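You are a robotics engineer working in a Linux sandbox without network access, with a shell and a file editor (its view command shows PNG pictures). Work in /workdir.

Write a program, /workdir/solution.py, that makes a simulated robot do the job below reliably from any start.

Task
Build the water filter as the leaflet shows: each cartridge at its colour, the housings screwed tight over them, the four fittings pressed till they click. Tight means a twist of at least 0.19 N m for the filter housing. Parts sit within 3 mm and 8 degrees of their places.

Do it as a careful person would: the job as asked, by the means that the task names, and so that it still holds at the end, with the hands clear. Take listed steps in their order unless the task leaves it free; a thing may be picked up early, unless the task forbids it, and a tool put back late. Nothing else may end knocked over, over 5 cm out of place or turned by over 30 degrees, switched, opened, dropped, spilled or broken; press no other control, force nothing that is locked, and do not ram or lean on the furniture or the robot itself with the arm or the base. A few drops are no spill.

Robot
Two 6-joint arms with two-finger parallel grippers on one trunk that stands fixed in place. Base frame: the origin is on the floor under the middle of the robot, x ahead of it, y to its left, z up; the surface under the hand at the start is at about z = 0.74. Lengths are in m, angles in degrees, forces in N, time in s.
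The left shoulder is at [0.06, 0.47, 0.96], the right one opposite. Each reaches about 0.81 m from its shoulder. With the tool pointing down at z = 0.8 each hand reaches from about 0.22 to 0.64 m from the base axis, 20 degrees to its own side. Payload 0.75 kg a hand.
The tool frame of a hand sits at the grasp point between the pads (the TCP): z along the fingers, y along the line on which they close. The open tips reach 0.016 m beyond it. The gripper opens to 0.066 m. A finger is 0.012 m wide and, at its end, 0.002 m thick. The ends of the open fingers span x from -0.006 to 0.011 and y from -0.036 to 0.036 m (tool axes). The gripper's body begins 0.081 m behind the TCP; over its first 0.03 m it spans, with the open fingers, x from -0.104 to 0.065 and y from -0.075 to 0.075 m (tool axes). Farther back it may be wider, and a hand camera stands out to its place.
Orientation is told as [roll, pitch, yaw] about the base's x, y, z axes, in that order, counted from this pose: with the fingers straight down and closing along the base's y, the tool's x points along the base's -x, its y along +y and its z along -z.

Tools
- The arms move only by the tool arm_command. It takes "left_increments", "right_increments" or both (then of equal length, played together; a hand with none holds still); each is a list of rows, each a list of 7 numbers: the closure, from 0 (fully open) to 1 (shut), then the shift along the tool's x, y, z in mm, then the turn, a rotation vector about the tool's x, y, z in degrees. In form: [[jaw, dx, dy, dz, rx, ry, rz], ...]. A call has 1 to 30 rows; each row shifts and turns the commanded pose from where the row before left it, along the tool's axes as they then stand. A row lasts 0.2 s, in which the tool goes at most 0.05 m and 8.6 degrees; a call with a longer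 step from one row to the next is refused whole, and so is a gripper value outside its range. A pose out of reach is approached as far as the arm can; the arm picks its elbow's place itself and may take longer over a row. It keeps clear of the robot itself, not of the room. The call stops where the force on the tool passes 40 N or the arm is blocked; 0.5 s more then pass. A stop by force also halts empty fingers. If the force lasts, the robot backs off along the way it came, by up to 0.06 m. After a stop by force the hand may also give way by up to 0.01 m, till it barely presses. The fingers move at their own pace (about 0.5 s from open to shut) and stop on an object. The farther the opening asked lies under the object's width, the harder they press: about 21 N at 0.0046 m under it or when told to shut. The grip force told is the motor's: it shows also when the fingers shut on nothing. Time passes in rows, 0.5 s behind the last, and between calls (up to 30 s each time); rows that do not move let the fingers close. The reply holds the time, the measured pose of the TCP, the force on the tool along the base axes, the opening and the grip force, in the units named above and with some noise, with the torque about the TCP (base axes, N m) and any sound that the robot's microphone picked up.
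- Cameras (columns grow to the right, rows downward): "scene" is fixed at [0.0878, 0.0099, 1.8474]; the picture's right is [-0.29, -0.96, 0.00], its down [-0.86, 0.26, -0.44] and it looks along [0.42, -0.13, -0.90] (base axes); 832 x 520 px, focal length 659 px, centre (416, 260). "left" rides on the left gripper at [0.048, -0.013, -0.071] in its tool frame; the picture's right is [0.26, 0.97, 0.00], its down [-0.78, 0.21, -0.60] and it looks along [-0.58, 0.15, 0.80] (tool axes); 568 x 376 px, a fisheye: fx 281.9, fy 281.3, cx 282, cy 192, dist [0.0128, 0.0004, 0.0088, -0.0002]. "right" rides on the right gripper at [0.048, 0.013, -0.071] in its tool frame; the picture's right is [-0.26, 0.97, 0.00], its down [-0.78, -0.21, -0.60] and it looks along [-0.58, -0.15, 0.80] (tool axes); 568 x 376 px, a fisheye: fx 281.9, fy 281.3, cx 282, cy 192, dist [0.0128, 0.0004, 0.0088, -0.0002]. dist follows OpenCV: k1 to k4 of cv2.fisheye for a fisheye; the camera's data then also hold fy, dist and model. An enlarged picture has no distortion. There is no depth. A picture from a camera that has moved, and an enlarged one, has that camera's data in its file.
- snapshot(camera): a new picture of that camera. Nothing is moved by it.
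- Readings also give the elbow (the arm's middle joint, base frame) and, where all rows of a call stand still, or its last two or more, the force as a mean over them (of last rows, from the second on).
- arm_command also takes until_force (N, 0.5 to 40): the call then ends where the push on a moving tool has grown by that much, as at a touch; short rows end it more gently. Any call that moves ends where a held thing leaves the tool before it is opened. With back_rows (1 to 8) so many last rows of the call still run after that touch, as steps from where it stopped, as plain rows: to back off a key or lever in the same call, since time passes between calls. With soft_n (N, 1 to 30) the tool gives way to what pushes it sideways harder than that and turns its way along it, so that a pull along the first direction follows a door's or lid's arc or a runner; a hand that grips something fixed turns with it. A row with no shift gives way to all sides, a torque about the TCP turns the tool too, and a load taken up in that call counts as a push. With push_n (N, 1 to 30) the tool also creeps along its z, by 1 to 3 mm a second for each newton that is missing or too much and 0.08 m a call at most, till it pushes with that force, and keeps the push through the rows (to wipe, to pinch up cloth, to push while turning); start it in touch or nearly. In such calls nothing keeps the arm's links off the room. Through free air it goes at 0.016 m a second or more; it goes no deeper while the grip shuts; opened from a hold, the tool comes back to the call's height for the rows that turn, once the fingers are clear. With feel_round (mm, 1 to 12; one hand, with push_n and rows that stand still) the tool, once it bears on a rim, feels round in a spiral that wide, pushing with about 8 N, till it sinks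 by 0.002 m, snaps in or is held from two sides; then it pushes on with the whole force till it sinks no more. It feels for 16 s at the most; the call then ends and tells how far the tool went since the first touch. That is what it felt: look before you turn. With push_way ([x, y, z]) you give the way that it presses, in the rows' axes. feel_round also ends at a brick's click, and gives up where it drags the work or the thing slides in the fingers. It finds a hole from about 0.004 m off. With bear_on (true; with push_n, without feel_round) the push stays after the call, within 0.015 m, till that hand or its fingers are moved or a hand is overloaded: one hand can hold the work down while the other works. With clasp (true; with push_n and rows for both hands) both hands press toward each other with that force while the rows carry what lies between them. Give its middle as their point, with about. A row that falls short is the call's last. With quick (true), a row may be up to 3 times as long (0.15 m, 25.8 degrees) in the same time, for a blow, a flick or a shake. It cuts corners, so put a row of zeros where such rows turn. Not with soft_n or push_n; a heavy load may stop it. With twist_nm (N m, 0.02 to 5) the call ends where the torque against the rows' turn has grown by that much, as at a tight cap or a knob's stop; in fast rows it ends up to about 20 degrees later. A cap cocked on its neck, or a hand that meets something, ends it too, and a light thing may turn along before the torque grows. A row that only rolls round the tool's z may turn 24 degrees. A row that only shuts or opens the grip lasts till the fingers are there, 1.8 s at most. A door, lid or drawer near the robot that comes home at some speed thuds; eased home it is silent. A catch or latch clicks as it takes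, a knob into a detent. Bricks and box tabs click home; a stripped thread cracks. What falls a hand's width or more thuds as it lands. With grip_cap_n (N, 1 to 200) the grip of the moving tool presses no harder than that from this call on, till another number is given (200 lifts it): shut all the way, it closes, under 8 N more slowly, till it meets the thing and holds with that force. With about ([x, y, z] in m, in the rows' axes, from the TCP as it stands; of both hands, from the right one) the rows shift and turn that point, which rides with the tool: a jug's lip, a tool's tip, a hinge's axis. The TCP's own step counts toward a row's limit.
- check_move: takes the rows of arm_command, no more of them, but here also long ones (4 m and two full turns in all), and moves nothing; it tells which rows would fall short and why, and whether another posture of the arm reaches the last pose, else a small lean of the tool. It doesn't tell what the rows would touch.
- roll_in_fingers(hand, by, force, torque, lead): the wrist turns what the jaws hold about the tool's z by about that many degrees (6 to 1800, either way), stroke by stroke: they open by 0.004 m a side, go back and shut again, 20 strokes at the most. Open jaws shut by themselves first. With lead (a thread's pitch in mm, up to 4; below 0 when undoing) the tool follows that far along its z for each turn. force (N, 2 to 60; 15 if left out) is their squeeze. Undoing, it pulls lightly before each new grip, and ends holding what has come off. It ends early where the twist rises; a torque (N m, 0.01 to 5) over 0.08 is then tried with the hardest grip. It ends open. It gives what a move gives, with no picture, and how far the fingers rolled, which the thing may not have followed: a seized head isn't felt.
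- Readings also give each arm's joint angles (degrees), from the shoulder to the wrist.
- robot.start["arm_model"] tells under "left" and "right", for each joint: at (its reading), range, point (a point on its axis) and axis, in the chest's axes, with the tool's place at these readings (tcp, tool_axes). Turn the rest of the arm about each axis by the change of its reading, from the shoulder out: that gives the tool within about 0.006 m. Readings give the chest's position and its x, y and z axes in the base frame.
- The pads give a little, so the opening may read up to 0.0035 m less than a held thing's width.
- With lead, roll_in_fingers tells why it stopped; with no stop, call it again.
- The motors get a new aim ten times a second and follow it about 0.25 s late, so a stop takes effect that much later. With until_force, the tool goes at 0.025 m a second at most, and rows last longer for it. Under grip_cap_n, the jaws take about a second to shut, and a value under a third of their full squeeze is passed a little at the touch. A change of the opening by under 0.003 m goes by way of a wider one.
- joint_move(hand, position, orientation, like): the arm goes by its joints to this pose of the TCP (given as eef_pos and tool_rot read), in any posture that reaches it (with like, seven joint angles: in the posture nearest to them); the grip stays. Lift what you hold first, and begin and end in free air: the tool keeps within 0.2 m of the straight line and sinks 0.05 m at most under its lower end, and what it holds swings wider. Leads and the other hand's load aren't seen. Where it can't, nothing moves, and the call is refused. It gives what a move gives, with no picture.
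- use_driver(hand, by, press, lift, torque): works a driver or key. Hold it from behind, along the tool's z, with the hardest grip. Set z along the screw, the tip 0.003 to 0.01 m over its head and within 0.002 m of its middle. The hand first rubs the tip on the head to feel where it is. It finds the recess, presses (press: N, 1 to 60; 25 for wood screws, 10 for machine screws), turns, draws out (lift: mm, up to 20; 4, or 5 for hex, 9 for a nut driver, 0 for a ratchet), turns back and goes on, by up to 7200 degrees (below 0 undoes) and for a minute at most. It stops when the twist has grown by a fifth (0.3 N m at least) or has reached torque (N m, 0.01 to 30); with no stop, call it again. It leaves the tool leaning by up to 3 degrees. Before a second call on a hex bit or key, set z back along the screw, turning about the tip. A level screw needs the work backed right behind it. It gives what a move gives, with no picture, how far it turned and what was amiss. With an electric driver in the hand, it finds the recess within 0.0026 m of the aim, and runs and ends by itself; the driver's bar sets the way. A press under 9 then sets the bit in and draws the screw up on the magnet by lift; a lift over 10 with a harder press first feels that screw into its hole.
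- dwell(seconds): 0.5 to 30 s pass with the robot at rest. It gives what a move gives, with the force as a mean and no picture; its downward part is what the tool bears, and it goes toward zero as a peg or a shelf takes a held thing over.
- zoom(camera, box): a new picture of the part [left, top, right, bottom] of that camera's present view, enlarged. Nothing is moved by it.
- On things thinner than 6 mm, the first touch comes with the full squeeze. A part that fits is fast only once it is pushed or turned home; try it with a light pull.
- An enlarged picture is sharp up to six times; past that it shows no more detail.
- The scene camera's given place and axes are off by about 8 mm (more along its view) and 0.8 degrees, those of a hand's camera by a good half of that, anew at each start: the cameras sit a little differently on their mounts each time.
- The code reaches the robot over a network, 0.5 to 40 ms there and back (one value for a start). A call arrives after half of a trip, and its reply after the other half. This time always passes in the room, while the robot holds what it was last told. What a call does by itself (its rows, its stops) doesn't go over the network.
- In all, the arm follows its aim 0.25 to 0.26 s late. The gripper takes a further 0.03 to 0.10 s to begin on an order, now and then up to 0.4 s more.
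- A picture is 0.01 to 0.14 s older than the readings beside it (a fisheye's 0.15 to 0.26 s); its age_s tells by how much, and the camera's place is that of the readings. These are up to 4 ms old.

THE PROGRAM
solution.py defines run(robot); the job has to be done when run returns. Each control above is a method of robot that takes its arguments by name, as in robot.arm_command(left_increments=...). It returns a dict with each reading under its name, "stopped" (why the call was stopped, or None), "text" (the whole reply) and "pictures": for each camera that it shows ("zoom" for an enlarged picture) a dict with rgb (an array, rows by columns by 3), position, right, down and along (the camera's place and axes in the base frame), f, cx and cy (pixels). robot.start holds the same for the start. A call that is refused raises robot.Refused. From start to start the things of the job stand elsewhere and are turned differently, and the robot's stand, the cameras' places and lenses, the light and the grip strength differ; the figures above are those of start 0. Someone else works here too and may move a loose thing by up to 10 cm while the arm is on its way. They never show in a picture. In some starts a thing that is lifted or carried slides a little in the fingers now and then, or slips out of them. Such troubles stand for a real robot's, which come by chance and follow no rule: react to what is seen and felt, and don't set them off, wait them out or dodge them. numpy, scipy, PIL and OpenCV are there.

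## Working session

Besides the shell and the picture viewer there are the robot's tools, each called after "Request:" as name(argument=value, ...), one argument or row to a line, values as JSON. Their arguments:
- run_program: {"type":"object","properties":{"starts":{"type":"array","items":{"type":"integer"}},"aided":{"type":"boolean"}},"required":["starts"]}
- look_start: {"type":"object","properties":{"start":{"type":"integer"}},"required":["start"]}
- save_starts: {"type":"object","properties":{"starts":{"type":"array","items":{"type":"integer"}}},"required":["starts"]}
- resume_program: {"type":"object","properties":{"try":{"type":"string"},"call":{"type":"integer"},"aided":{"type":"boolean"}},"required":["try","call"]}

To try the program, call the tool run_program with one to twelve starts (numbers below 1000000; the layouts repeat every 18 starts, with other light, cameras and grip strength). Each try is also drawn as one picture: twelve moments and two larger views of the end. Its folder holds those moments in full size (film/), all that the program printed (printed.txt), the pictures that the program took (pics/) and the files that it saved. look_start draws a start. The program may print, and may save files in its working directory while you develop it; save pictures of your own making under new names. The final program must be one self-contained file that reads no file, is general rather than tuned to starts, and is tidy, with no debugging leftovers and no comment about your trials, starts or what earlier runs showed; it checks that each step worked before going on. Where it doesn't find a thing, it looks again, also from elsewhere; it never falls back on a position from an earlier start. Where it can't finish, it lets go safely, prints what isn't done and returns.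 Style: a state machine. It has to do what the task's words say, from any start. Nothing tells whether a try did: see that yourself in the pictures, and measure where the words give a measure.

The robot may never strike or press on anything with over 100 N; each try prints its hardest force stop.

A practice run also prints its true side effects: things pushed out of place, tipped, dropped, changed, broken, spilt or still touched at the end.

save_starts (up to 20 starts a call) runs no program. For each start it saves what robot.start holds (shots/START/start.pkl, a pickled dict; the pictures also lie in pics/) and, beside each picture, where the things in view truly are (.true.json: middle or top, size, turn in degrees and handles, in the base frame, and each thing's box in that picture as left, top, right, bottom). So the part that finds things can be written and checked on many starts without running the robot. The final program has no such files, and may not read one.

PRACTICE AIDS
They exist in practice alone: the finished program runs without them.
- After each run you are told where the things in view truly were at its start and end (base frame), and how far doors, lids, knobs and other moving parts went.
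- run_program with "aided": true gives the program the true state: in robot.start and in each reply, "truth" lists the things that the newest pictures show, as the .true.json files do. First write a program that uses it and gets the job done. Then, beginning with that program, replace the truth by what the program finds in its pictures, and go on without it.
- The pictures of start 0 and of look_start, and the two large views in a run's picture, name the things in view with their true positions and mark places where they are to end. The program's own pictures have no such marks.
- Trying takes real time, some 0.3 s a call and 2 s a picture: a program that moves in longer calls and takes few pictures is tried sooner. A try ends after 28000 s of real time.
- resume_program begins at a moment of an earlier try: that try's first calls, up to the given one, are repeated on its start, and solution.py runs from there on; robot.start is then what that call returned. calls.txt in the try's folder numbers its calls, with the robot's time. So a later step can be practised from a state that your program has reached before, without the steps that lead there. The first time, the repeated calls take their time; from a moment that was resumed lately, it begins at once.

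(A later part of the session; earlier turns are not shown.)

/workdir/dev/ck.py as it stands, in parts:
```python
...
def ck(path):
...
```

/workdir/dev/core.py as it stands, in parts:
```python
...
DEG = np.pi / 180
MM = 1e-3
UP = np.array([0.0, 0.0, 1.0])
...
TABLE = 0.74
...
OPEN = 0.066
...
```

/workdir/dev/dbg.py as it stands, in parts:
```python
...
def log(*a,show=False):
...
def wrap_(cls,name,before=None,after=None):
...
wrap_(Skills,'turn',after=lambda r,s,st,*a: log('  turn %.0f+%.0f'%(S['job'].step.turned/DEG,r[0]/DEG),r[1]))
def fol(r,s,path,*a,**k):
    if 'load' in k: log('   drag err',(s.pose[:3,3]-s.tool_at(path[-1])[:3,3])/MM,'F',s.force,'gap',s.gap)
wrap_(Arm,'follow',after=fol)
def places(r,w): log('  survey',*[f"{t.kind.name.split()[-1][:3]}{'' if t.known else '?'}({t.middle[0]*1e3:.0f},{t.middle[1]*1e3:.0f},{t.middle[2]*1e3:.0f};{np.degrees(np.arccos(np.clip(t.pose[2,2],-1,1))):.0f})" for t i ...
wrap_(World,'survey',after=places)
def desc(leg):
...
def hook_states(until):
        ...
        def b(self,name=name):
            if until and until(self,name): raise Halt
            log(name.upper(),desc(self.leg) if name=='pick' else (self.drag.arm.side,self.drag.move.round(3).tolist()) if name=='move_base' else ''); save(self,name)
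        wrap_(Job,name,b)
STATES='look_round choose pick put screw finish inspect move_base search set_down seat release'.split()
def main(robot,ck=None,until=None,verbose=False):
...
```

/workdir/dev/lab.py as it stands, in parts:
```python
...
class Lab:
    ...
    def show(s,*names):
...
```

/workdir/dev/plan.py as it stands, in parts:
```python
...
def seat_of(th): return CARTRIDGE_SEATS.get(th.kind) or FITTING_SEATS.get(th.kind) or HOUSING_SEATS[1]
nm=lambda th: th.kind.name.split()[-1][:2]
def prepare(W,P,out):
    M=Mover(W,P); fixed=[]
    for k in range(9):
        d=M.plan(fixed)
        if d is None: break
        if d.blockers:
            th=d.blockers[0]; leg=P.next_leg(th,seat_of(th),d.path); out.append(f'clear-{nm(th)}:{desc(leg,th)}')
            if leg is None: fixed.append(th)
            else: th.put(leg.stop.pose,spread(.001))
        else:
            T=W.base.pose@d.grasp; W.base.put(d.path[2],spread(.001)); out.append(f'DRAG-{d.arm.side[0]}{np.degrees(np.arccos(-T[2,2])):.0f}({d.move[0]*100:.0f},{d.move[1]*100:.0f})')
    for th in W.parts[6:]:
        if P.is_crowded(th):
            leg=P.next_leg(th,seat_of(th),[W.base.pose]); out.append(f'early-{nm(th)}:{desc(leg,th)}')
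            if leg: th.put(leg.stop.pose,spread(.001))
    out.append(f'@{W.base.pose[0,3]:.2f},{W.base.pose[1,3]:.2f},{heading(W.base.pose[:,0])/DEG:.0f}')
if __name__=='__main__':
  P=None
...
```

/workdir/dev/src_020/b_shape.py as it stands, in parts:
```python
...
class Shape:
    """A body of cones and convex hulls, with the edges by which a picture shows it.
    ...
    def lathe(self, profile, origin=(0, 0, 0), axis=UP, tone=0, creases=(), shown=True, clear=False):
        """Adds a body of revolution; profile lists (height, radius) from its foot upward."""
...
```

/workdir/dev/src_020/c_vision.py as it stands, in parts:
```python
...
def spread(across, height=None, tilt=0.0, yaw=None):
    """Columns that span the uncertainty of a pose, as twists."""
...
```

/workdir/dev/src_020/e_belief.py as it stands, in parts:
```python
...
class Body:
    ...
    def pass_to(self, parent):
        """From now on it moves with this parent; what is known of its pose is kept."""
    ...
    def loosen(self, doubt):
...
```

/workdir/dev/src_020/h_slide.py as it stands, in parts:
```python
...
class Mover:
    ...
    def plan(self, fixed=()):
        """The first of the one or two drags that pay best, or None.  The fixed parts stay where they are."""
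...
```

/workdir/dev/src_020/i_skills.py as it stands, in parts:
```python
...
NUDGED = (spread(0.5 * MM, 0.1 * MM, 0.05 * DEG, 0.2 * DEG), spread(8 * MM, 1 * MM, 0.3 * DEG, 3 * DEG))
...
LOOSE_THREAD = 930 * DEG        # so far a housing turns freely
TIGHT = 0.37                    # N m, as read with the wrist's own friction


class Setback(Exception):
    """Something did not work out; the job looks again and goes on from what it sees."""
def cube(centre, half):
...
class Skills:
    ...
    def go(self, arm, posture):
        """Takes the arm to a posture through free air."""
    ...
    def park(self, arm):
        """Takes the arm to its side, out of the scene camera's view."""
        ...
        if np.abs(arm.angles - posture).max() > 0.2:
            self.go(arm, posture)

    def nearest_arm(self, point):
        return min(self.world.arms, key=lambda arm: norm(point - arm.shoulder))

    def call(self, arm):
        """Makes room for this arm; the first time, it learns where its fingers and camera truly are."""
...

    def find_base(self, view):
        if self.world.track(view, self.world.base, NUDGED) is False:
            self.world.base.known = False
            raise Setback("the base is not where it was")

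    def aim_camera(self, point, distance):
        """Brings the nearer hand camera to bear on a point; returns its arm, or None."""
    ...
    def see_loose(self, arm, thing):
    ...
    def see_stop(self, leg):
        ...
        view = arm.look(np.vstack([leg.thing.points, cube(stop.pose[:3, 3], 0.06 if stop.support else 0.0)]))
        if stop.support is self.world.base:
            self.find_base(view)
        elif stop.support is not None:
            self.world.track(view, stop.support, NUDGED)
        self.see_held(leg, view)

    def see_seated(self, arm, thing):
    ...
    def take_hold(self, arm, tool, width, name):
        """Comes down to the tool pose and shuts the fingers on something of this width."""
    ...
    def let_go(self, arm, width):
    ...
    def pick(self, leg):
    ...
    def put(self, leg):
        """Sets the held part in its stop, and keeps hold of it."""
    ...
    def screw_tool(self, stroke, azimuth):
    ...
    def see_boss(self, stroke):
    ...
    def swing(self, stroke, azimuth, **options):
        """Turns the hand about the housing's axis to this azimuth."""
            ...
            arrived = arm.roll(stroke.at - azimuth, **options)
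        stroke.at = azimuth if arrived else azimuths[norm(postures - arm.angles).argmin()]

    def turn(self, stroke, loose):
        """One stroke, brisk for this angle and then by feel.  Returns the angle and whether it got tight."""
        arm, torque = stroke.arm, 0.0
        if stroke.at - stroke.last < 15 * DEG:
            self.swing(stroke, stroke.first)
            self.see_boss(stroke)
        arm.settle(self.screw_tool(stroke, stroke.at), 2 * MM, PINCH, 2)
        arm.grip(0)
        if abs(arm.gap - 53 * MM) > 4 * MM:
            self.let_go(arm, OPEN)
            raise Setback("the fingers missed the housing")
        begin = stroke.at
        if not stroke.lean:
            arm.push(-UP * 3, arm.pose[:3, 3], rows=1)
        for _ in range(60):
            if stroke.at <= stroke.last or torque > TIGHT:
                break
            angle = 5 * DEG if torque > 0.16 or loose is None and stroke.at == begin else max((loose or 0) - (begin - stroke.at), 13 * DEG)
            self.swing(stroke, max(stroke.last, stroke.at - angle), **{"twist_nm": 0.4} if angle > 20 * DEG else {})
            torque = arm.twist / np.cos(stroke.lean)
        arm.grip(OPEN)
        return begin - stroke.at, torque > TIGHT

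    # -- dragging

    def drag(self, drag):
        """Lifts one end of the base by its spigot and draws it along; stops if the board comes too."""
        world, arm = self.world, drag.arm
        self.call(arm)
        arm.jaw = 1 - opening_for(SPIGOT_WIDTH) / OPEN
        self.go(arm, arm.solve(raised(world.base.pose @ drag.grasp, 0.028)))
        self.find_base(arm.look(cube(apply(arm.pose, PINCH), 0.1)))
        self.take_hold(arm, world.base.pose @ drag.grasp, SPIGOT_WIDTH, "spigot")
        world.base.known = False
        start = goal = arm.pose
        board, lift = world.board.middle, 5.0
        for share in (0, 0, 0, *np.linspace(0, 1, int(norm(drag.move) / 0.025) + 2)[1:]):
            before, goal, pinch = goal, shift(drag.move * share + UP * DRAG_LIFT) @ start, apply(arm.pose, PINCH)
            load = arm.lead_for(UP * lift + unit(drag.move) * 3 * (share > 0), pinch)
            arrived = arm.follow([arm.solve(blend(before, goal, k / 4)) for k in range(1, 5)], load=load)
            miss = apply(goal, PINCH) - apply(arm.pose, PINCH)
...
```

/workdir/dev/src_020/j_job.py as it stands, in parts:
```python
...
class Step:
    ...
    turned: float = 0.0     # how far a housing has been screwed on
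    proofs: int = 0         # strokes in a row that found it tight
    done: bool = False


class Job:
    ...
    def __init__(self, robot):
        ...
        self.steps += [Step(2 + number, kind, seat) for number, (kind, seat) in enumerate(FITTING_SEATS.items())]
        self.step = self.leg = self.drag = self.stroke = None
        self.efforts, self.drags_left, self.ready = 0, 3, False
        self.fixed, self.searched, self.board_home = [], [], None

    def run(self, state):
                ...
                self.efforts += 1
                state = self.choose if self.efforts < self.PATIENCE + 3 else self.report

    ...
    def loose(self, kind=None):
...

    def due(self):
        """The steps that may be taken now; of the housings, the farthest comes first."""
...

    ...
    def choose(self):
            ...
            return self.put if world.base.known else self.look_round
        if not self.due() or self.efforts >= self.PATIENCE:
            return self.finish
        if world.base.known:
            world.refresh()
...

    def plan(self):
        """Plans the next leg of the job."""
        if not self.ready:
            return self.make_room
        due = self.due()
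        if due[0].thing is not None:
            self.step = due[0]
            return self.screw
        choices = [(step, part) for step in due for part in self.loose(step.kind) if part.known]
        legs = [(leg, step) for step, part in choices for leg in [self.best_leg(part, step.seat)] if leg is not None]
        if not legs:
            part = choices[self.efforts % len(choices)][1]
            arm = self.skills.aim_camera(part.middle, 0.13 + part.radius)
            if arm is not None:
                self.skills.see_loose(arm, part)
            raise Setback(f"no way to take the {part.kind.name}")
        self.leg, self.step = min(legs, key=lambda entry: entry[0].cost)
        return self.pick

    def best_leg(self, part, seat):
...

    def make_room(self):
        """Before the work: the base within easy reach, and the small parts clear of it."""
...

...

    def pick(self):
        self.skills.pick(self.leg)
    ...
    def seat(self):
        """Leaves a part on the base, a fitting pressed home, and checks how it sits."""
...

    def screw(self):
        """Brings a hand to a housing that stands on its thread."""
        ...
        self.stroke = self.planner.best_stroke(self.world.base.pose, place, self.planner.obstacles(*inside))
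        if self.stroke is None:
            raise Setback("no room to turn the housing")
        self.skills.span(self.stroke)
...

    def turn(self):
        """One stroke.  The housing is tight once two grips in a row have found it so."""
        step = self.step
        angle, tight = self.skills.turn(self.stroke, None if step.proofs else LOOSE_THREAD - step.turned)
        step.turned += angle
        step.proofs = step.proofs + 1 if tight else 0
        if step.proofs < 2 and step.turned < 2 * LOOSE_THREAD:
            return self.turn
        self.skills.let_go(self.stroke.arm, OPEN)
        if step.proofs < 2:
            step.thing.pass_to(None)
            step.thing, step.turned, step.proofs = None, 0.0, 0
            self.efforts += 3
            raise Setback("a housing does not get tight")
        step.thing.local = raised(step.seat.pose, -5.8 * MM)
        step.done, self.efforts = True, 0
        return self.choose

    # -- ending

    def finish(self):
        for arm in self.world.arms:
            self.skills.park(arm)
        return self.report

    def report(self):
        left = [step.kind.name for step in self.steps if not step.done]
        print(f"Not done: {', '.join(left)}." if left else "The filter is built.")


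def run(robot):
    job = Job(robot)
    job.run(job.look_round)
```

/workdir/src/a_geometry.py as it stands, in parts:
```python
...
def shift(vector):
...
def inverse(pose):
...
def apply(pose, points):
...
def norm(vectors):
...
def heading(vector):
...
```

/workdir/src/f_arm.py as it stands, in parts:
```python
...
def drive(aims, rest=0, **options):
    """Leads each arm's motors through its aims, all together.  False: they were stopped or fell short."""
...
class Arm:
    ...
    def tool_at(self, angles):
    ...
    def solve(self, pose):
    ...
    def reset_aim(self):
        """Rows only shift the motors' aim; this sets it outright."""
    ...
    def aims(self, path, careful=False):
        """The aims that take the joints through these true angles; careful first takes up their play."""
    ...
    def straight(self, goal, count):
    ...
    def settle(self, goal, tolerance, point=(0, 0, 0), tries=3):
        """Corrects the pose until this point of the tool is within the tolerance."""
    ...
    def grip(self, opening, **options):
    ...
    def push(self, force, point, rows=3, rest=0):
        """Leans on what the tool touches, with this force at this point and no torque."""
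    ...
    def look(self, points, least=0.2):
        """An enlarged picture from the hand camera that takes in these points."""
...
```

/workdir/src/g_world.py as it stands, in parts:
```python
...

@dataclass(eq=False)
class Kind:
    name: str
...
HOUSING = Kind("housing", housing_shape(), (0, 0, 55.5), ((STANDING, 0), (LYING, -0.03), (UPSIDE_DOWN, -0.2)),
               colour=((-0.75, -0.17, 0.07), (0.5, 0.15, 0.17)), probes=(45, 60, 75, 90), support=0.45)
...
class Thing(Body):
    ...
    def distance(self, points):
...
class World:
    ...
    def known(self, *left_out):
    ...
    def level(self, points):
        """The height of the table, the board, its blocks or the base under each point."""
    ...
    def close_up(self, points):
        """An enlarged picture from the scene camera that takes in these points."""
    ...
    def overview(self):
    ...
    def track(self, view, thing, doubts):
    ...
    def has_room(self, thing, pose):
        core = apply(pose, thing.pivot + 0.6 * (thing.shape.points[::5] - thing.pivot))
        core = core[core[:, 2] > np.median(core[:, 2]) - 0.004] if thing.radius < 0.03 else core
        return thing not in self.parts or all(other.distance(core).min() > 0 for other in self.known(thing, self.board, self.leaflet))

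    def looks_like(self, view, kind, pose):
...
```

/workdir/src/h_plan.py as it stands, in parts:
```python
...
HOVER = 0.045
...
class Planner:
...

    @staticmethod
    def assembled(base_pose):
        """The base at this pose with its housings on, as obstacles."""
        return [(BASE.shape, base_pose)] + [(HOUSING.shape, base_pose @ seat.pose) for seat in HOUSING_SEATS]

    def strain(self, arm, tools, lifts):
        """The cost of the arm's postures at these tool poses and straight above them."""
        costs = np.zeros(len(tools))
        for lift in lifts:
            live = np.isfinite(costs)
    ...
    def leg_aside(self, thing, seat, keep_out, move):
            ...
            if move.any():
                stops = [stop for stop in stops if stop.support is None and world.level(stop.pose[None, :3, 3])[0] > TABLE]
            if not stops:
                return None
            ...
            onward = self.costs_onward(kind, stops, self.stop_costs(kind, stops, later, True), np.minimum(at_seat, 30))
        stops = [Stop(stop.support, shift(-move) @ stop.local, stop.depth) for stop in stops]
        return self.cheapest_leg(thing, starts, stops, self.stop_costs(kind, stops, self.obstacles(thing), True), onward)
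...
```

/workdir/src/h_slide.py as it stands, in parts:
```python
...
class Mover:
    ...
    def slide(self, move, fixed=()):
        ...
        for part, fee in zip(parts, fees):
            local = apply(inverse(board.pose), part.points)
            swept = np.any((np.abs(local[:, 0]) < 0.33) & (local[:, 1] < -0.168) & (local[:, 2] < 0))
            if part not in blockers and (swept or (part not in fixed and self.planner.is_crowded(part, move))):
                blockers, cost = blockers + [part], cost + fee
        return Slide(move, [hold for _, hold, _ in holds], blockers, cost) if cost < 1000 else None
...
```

```bash
cd /workdir; cat > dev/ed.py <<'E'
def edit(p,*pairs):
    p='/workdir/'+p; s=open(p).read()
    for a,b in pairs:
        assert s.count(a)==1,(p,a,s.count(a))
        s=s.replace(a,b)
    open(p,'w').write(s)
def between(p,a,b,new):
    p='/workdir/'+p; s=open(p).read(); i=s.index(a); j=s.index(b,i) if b else len(s)
    open(p,'w').write(s[:i]+new+s[j:])
E
cd dev; python3 - <<'E'
from ed import *
edit('src/g_world.py',('''        core = core[core[:, 2] > np.median(core[:, 2]) - 0.004] if thing.radius < 0.03 else core
        return thing not in self.parts or all(other.distance(core).min() > 0 for other in self.known(thing, self.board, self.leaflet))
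''','''        return thing not in self.parts or all(other.distance(core).min() > -6 * MM * (other is self.base)
                                              for other in self.known(thing, self.board, self.leaflet))
'''))
edit('src/h_plan.py',('''                stops = [stop for stop in stops if stop.support is None and world.level(stop.pose[None, :3, 3])[0] > TABLE]
''','''                stops = [stop for stop in stops if world.level(stop.pose[None, :3, 3])[0] > TABLE]
'''),("stops = [Stop(stop.support, shift(-move) @ stop.local, stop.depth) for stop in stops]","stops = [stop if stop.support else Stop(None, shift(-move) @ stop.local, 0.0) for stop in stops]"))
edit('src/h_slide.py',('''            local = apply(inverse(board.pose), part.points)
            swept = np.any((np.abs(local[:, 0]) < 0.33) & (local[:, 1] < -0.168) & (local[:, 2] < 0))
''','''            local = apply(inverse(board.pose), part.points)
            ahead = local[:, 1] * np.sign(move @ board.pose[:3, 1])
            swept = np.any((np.abs(local[:, 0]) < 0.33) & (ahead > 0.168) & (ahead < 0.18 + norm(move)) & (local[:, 2] < 0))
'''))
edit('src/i_skills.py',
('''            self.go(arm, posture)

    def nearest_arm''','''            self.go(arm, posture)
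            arm.aim_known = False

    def nearest_arm'''),
('''    def find_base(self, view):
        if self.world.track(view, self.world.base, NUDGED) is False:
            self.world.base.known = False
            raise Setback("the base is not where it was")
''','''    def find_again(self, view, thing):
        if self.world.track(view, thing, NUDGED) is False:
            thing.known = False
            raise Setback(f"the {thing.kind.name} is not where it was")

    def find_base(self, view):
        self.find_again(view, self.world.base)
'''),
('''        if stop.support is self.world.base:
            self.find_base(view)
        elif stop.support is not None:
            self.world.track(view, stop.support, NUDGED)
''','''        if stop.support is not None:
            self.find_again(view, stop.support)
'''),
("TIGHT = 0.37                    # N m, as read with the wrist's own friction\n","TIGHT, JAMMED = 0.37, 0.62      # N m, as read with the wrist's own friction\n"))
between('src/i_skills.py','    def turn(self, stroke, loose):',None,'''    def turn(self, stroke, loose):
        """One stroke, brisk for this angle and then by feel.  Returns the angle and whether the twist ended it."""
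        arm, torque, firm = stroke.arm, 0.0, False
        if not arm.aim_known:
            arm.reset_aim()
        if stroke.at - stroke.last < 15 * DEG:
            self.swing(stroke, stroke.first)
            self.see_boss(stroke)
        arm.settle(self.screw_tool(stroke, stroke.at), 2 * MM, PINCH, 2)
        arm.grip(0)
        if abs(arm.gap - 53 * MM) > 4 * MM:
            self.let_go(arm, OPEN)
            raise Setback("the fingers missed the housing")
        begin = stroke.at
        if not stroke.lean:
            arm.push(-UP * 3, arm.pose[:3, 3], rows=1)
        while stroke.at > stroke.last and not firm:
            brisk = (loose or 0) - (begin - stroke.at)
            if brisk > 20 * DEG:
                arrived = self.swing(stroke, max(stroke.last, stroke.at - brisk), twist_nm=0.7 if stroke.lean else 0.4)
            else:
                gently = torque > 0.16 or (loose is None and stroke.at == begin)
                arrived = self.swing(stroke, max(stroke.last, stroke.at - (5 if gently else 13) * DEG))
            torque = arm.twist / np.cos(stroke.lean)
            firm = not arrived or torque > (JAMMED if brisk > 20 * DEG and stroke.lean else TIGHT)
        arm.grip(OPEN)
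        return begin - stroke.at, firm and (torque > TIGHT or brisk > 20 * DEG)

    # -- sliding the board

    def see_block(self, hold):
        block = apply(self.world.board.pose @ hold.grasp, PINCH)
        self.find_again(hold.arm.look(cube(block, 0.08)), self.world.board)

    def slide(self, slide):
        """Takes the board by its blocks with both hands and slides it."""
        board, riders, holding = self.world.board, self.world.riders()[1:], []
        arms = [hold.arm for hold in slide.holds]
        for arm in arms[::-1]:
            if not arm.calibrated:
                self.call(arm)
        try:
            for hold in slide.holds:
                hold.arm.jaw = 1 - opening_for(hold.width) / OPEN
                self.go(hold.arm, hold.arm.solve(raised(board.pose @ hold.grasp, HOVER)))
                self.see_block(hold)
                hold.arm.settle(raised(board.pose @ hold.grasp, HOVER), 5 * MM, PINCH, 1)
                self.take_hold(hold.arm, board.pose @ hold.grasp, hold.width, "block")
                holding.append(hold)
            before = np.mean([apply(arm.pose, PINCH) for arm in arms], 0)
            count = int(norm(slide.move) / 0.005) + 1
            drive({arm: arm.aims(arm.straight(shift(slide.move) @ arm.pose, count), True) for arm in arms}, rest=2)
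            move = (np.mean([apply(arm.pose, PINCH) for arm in arms], 0) - before) * (1, 1, 0)
        finally:
            for hold in holding:
                hold.arm.push(UP * 0.1, apply(hold.arm.pose, PINCH), rows=1)
            for hold in holding:
                self.let_go(hold.arm, hold.width)
        for thing in riders:
            thing.pass_to(board)
        board.local = shift(move) @ board.local
        board.loosen(spread(2 * MM, 0.2 * MM, 0.1 * DEG, 0.5 * DEG))
        try:
            for hold in slide.holds:
                self.see_block(hold)
        finally:
            for thing in riders:
                thing.pass_to(None)
''')
edit('src/i_skills.py',('''        stroke.at = azimuth if arrived else azimuths[norm(postures - arm.angles).argmin()]
''','''        stroke.at = azimuth if arrived else azimuths[norm(postures - arm.angles).argmin()]
        return arrived
'''))
edit('src/j_job.py',
('''    proofs: int = 0         # strokes in a row that found it tight
''','''    firm: bool = False      # whether the twist ended the last stroke
    proofs: int = 0         # fresh grips in a row that could hardly turn it
'''),
('''        self.step = self.leg = self.drag = self.stroke = None
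        self.efforts, self.drags_left, self.ready = 0, 3, False
        self.fixed, self.searched, self.board_home = [], [], None
''','''        self.step = self.leg = self.slide = self.stroke = self.board_home = None
        self.efforts, self.slides, self.inspections, self.ready = 0, 0, 0, False
        self.put_aside, self.searched = [], []
'''),
("self.efforts < self.PATIENCE + 3 else self.report","self.efforts < self.PATIENCE + 6 else self.report"),
('''    def due(self):''','''    def seat_of(self, part):
        return next(step.seat for step in self.steps if step.kind is part.kind)

    def due(self):'''),
('''        if not self.due() or self.efforts >= self.PATIENCE:
            return self.finish
''','''        if self.efforts >= self.PATIENCE or (world.base.known and not self.due()):
            return self.inspect
'''),
('''        if not legs:
            part = choices[self.efforts % len(choices)][1]
            arm = self.skills.aim_camera(part.middle, 0.13 + part.radius)
            if arm is not None:
                self.skills.see_loose(arm, part)
            raise Setback(f"no way to take the {part.kind.name}")
        self.leg, self.step = min(legs, key=lambda entry: entry[0].cost)
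        return self.pick
''','''        if legs:
            self.leg, self.step = min(legs, key=lambda entry: entry[0].cost)
            return self.pick
        step, part = choices[self.efforts % len(choices)]
        if self.efforts % 2 and self.neighbour_aside(part, part.middle, apply(self.world.base.pose, step.seat.pose[:3, 3])):
            return self.pick
        self.ready = self.efforts != 4
        arm = self.skills.aim_camera(part.middle, 0.13 + part.radius)
        if arm is not None:
            self.skills.see_loose(arm, part)
        raise Setback(f"no way to take the {part.kind.name}")
'''),
('''        if not self.ready:
            return self.make_room
        due = self.due()
''','''        due = self.due()
        if not due:
            return self.choose
        if not self.ready:
            return self.make_room
'''),
('''        if self.stroke is None:
            raise''','''        if self.stroke is None or self.stroke.first - self.stroke.last < 60 * DEG:
            if self.neighbour_aside(None, self.step.thing.middle):
                return self.pick
        if self.stroke is None:
            raise'''))
between('src/j_job.py','    def make_room(self):','    def pick(self):','''    def aside(self, part, keep_out, move):
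        """Plans to put a part out of the way, twice at the most; returns whether there is such a leg."""
        self.leg = self.planner.leg_aside(part, self.seat_of(part), keep_out, move) if self.put_aside.count(part) < 2 else None
        self.put_aside += [part] * (1 if self.leg else 2)
        return self.leg is not None

    def neighbour_aside(self, spared, *places):
        """Plans to take the nearest other loose part away from these places."""
        keep_out = [Shape().lathe([(0, 100), (200, 100)], np.append(place[:2], TABLE) / MM) for place in places]
        near = [(part.distance(np.array(places)).min(), part) for part in self.loose() if part.known and part is not spared]
        return any(self.aside(part, keep_out, np.zeros(3)) for gap, part in sorted(near, key=lambda entry: entry[0]) if gap < 0.11)

    def make_room(self):
        """Before the work: the base within easy reach, and the small parts clear of it."""
        world = self.world
        self.skills.call(self.skills.nearest_arm(world.base.middle))
        if self.board_home is None:
            self.board_home = world.board.middle
        fixed = [part for part in world.parts if self.put_aside.count(part) > 1]
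        self.slide = self.mover.nearer(fixed) if self.slides < 2 and self.efforts < 10 else None
        if self.slide and self.slide.blockers:
            spaces = self.mover.hand_spaces(self.slide)
            return self.pick if self.aside(self.slide.blockers[0], spaces, self.slide.move) else self.make_room
        if self.slide:
            return self.move_board
        for part in self.loose() if self.efforts < 10 else []:
            if part.known and part.kind in FITTING_SEATS and self.planner.is_crowded(part, np.zeros(3)) and self.aside(part, [], np.zeros(3)):
                return self.pick
        self.ready, self.efforts = True, 5 * any(step.done for step in self.steps)
        return self.choose

    # -- acting

    def move_board(self):
        self.skills.slide(self.slide)
        self.slides += 1
        return self.look_round

''')
between('src/j_job.py','    @staticmethod\n    def sits_well','    def screw(self):','''    @staticmethod
    def sits_well(step, seen):
        miss = inverse(step.seat.pose) @ step.thing.local
        offset = np.abs(apply(miss, step.thing.pivot) - step.thing.pivot)
        turned = not step.kind.round and abs(heading(miss[:3, 0])) > 6.5 * DEG
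        near = offset.max() < (10 if step.kind is HOUSING else 6.5) * MM
        return seen is not False and near and miss[2, 2] > np.cos(8 * DEG) and not turned

''')
between('src/j_job.py','    def turn(self):','def run(robot):','''    def turn(self):
        """One stroke.  The housing is tight once fresh grips can hardly turn it; a leaning hand feels less well."""
        step, needed = self.step, 3 if self.stroke.lean else 1
        angle, step.firm = self.skills.turn(self.stroke, None if step.firm else LOOSE_THREAD - step.turned)
        step.turned += max(angle, 5 * DEG)
        step.proofs = step.proofs + 1 if step.firm and angle < 22 * DEG else 0
        tight = step.proofs >= needed + 3 * (step.turned < LOOSE_THREAD)
        if not tight and step.turned < 2 * LOOSE_THREAD:
            return self.turn
        self.skills.let_go(self.stroke.arm, OPEN)
        if not tight:
            step.thing.pass_to(None)
            step.thing, step.turned, step.firm, step.proofs = None, 0.0, False, 0
            self.efforts += 3
            raise Setback("a housing does not get tight")
        step.thing.local = raised(step.seat.pose, -5.8 * MM)
        step.done, self.efforts = True, 0
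        return self.choose

    # -- ending

    def inspect(self):
        """Checks that the fittings still sit in their places; one that doesn't is done again."""
        world, skills = self.world, self.skills
        for arm in world.arms:
            skills.park(arm)
        if self.due() or self.inspections == 2:
            return self.tidy
        self.inspections += 1
        view = world.close_up(np.vstack([step.thing.points for step in self.steps]))
        skills.find_base(view)
        for step in self.steps:
            if step.kind in FITTING_SEATS and world.is_there(view, step.thing) is False:
                arm = skills.aim_camera(step.thing.middle, 0.13 + step.thing.radius)
                seen = None if arm is None else skills.see_seated(arm, step.thing)
                if not self.sits_well(step, seen):
                    step.thing.pass_to(None)
                    step.thing, step.done = None, False
                    raise Setback(f"the {step.kind.name} has left its place")
        return self.tidy

    def tidy(self):
        """Slides the board back to where it stood, and takes the hands away."""
        world = self.world
        for arm in world.arms:
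            self.skills.park(arm)
        if self.board_home is None or not world.base.known:
            return self.report
        if not world.board.known or not world.track(world.close_up(world.board.points), world.board, NUDGED):
            world.find(world.overview(), world.board)
        move = (self.board_home - world.board.middle) * (1, 1, 0)
        self.slide = self.mover.slide(move, world.parts) if world.board.known and norm(move) > HOME and self.slides < 5 else None
        if self.slide is None:
            return self.report
        self.skills.slide(self.slide)
        self.slides += 1
        return self.tidy

    def report(self):
        if self.holding():
            self.skills.let_go(self.leg.arm, self.leg.width)
        left = [step.kind.name for step in self.steps if not step.done]
        if self.board_home is not None and norm(self.board_home - self.world.board.middle) > HOME:
            left.append("putting the board back")
        print(f"Not done: {', '.join(left)}." if left else "The filter is built.")


''')
edit('src/j_job.py',('''@dataclass(eq=False)
class Step:''','''HOME = 0.035                # so near to where it stood the board is to end


@dataclass(eq=False)
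class Step:'''))
edit('dev/dbg.py',("(self.drag.arm.side,self.drag.move.round(3).tolist()) if name=='move_base'","self.slide.move.round(3).tolist() if name=='move_board'"),
("finish inspect move_base","tidy inspect move_board"),
("""def fol(r,s,path,*a,**k):
    if 'load' in k: log('   drag err',(s.pose[:3,3]-s.tool_at(path[-1])[:3,3])/MM,'F',s.force,'gap',s.gap)
wrap_(Arm,'follow',after=fol)
""","""def drv(aims,*a,f=core.drive,**k):
    r=f(aims,*a,**k)
    if len(aims)>1: log('   both',r,*[(s.pose[:3,3]/MM,s.force,s.gap) for s in aims])
    return r
core.drive=drv
wrap_(Mover,'nearer',after=lambda r,*a: log('  nearer',r and (r.move.round(3).tolist(),[p.kind.name for p in r.blockers],round(r.cost,1))))
"""))
between('dev/plan.py','def prepare','if __name__','''def prepare(W,P,out):
    M=Mover(W,P); aside=[]
    for k in range(9):
        d=M.nearer([p for p in W.parts if aside.count(p)>1])
        if d is None: break
        if d.blockers:
            th=d.blockers[0]; leg=P.leg_aside(th,seat_of(th),M.hand_spaces(d),d.move); out.append(f'clear-{nm(th)}:{desc(leg,th)}'); aside+=[th]*(1 if leg else 2)
            if leg: th.put(leg.stop.pose,spread(.001))
        else:
            for t in W.riders(): t.local=shift(d.move)@t.local
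            out.append(f'SLIDE({d.move[0]*100:.1f};{d.cost:.1f})')
    for th in W.parts[6:]:
        if P.is_crowded(th,np.zeros(3)):
            leg=P.leg_aside(th,seat_of(th),[],np.zeros(3)); out.append(f'early-{nm(th)}:{desc(leg,th)}')
            if leg: th.put(leg.stop.pose,spread(.001))
''')
edit('dev/show.sh',('MOVE_|','MOVE_|TIDY|INSPECT|'))
E
cd ..; python3 - <<'E'
import sys; sys.path.insert(0,'dev')
from ck import *
job,W,P=ck('020_start9/'+sorted(__import__('os').listdir('runs/020_start9'),key=lambda n:(not n.startswith('ck'),len(n),n))[1]); print([t.known for t in W.things],W.base.middle)
import pickle; pickle.dump(([(th.known,th.pose) for th in W.things],W.clothes),open('dev/w9.pkl','wb'))
E
python3 build.py; cd dev; sed -i 's/8 10 11/8 9 10 11/' all.sh; time sh all.sh plan.py
```

```text
0 28s 4s ca:l34>34(0.2) ca:l33>34(0.2) ca:r13>12(0.0) ho:r24>24(0.1) [r22/160] ho:r0>0(0.0) [r0/320] ho:r34>34(0.2) [r0/320] st:r12>12(0.2) kn:r12>12(0.1) el:NONE sp:r9>6t(8.4),r53>43h,r34>34
1 37s early-sp:r5>6t 15s ca:l50>51t(3.1),r24>24 ca:l51>51(0.7) ca:r23>24(0.1) ho:r12>12(0.0) [r0/320] ho:r0>0(0.0) [r0/320] ho:r52>52t(5.5),r25>65 [r0/315] st:l33>34(0.5) kn:r24>24(0.2) el:l29>30t(9.4),l6>6t,l26>64h,l34>34 sp:r53>43h(3.3),r34>34
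2 26s 6s ca:r58>58(1.4) ca:r43>43(0.8) ca:r25>24(0.0) ho:r43>43(0.4) [r38/85] ho:r24>24(0.0) [r30/130] ho:r12>12(0.0) [r0/320] st:r24>25(0.1) kn:r12>13(0.2) el:l15>18t(6.0),l34>56h,r16>17 sp:r39>58h(3.2),r34>34
3 51s clear-ho:r0>0t clear-st:l12>12h clear-el:r8>24t SLIDE(-11.0;4.4) 30s ca:l51>51(0.6) ca:l24>24(0.1) ca:l11>12(0.0) ho:r43>43(0.4) [r38/85] ho:r34>34(0.2) [l38/105] ho:r24>24(0.0) [l0/320] st:l43>43(0.9) kn:r12>12(0.1) el:r2>2t(5.3),r42>48h,r34>34 sp:r41>58h(5.3),r34>34
4 33s 1s ca:r34>34(0.2) ca:r43>43(0.5) ca:r12>12(0.0) ho:r0>0(0.0) [r0/315] ho:r12>12(0.0) [r0/320] ho:r21>13t(3.6),r25>65 [r0/320] st:r24>24(0.0) kn:r18>43(0.2) el:r27>64h(4.8),r8>8 sp:r23>19t(6.5),l53>43h,r34>34
6 44s clear-ca:l12>12t clear-el:l20>12h SLIDE(-5.3;3.7) 24s ca:l43>43(0.3) ca:r34>34(0.2) ca:r24>23(0.0) ho:r24>23(0.2) [r38/130] ho:r12>11(0.0) [r0/320] ho:r25>25t(3.6),l32>57 [r0/320] st:l43>42(0.5) kn:r12>12(0.2) el:NONE sp:r44>58h(4.4),l34>34
7 62s clear-sp:r4>16t SLIDE(-11.0;3.6) 21s ca:r34>34(0.1) ca:l34>34(0.2) ca:l23>24(0.1) ho:r34>34(0.2) [r38/115] ho:r24>24(0.1) [r30/145] ho:r12>12(0.0) [r0/320] st:r12>12(0.1) kn:r43>43(0.7) el:r11>10t(5.4),r42>48h,r34>34 sp:r6>6t(6.0),r53>43h,r34>34
8 31s 10s ca:r65>65(2.7) ca:l65>65(1.7) ca:r34>34(0.2) ho:r34>34(0.3) [r38/95] ho:r24>24(0.0) [r30/140] ho:r12>12(0.0) [r0/315] st:l43>43(0.6) kn:r9>12(0.1) el:r27>26t(5.8),r34>56h,l34>34 sp:r53>43h(3.3),r34>34
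Traceback (most recent call last):
  File "/workdir/dev/plan.py", line 30, in <module>
    W=load(n); t=time.time()
  File "/workdir/dev/plan.py", line 3, in load
    R=type('R',(),{})(); R.start=pickle.load(open(f'/workdir/shots/{n}/start.pkl','rb')); W=World(R); poses,W.clothes=pickle.load(open(f'w{n}.pkl','rb'))
                                                                                                                                  ~~~~^^^^^^^^^^^^^^^^^^
FileNotFoundError: [Errno 2] No such file or directory: 'w9.pkl'Traceback (most recent call last):
  File "<stdin>", line 2, in <module>
  File "/workdir/dev/ck.py", line 1, in <module>
    import dbg,sys
  File "/workdir/dev/dbg.py", line 62, in <module>
    def drv(aims,*a,f=core.drive,**k):
                      ^^^^^^^^^^
AttributeError: module 'core' has no attribute 'drive'

real	4m42.864s
user	4m52.194s
sys	0m11.165s
```

```bash
cd /workdir; ls; ls dev src; wc -l src/*
```

```text
build.py
dev
mont.py
pics
runs
shots
solution.py
src
start0
dev:
__pycache__
all.sh
c0.lab
cal.pkl
cal0.lab
ck.py
colours.py
core.py
crops.py
data.py
dbg.py
diag.py
ed.py
exp1.py
fake.py
fit_base.py
fit_board.py
fit_cal.py
fit_finger.py
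fit_fric.py
fit_k.py
fit_kin.py
fit_kin2.py
fit_parts.py
grip0.lab
h0.lab
k1.lab
k2.lab
kin.py
lab.py
log.txt
plan.py
s1.lab
shapefit.py
show.sh
src_020
t1.py
t2.py
t3.py
t4.py
t5.py
t6.py
t7.py
t8.py
t9.py
top.py
w0.pkl
w1.pkl
w10.pkl
w11.pkl
w14.pkl
w15.pkl
w16.pkl
w17.pkl
w2.pkl
w3.pkl
w4.pkl
w6.pkl
w7.pkl
w8.pkl

src:
a_geometry.py
b_shape.py
c_vision.py
d_parts.py
e_belief.py
f_arm.py
g_world.py
h_plan.py
h_slide.py
i_skills.py
j_job.py
   135 src/a_geometry.py
   131 src/b_shape.py
   253 src/c_vision.py
   114 src/d_parts.py
    94 src/e_belief.py
   282 src/f_arm.py
   390 src/g_world.py
   448 src/h_plan.py
    98 src/h_slide.py
   350 src/i_skills.py
   333 src/j_job.py
  2628 total
```

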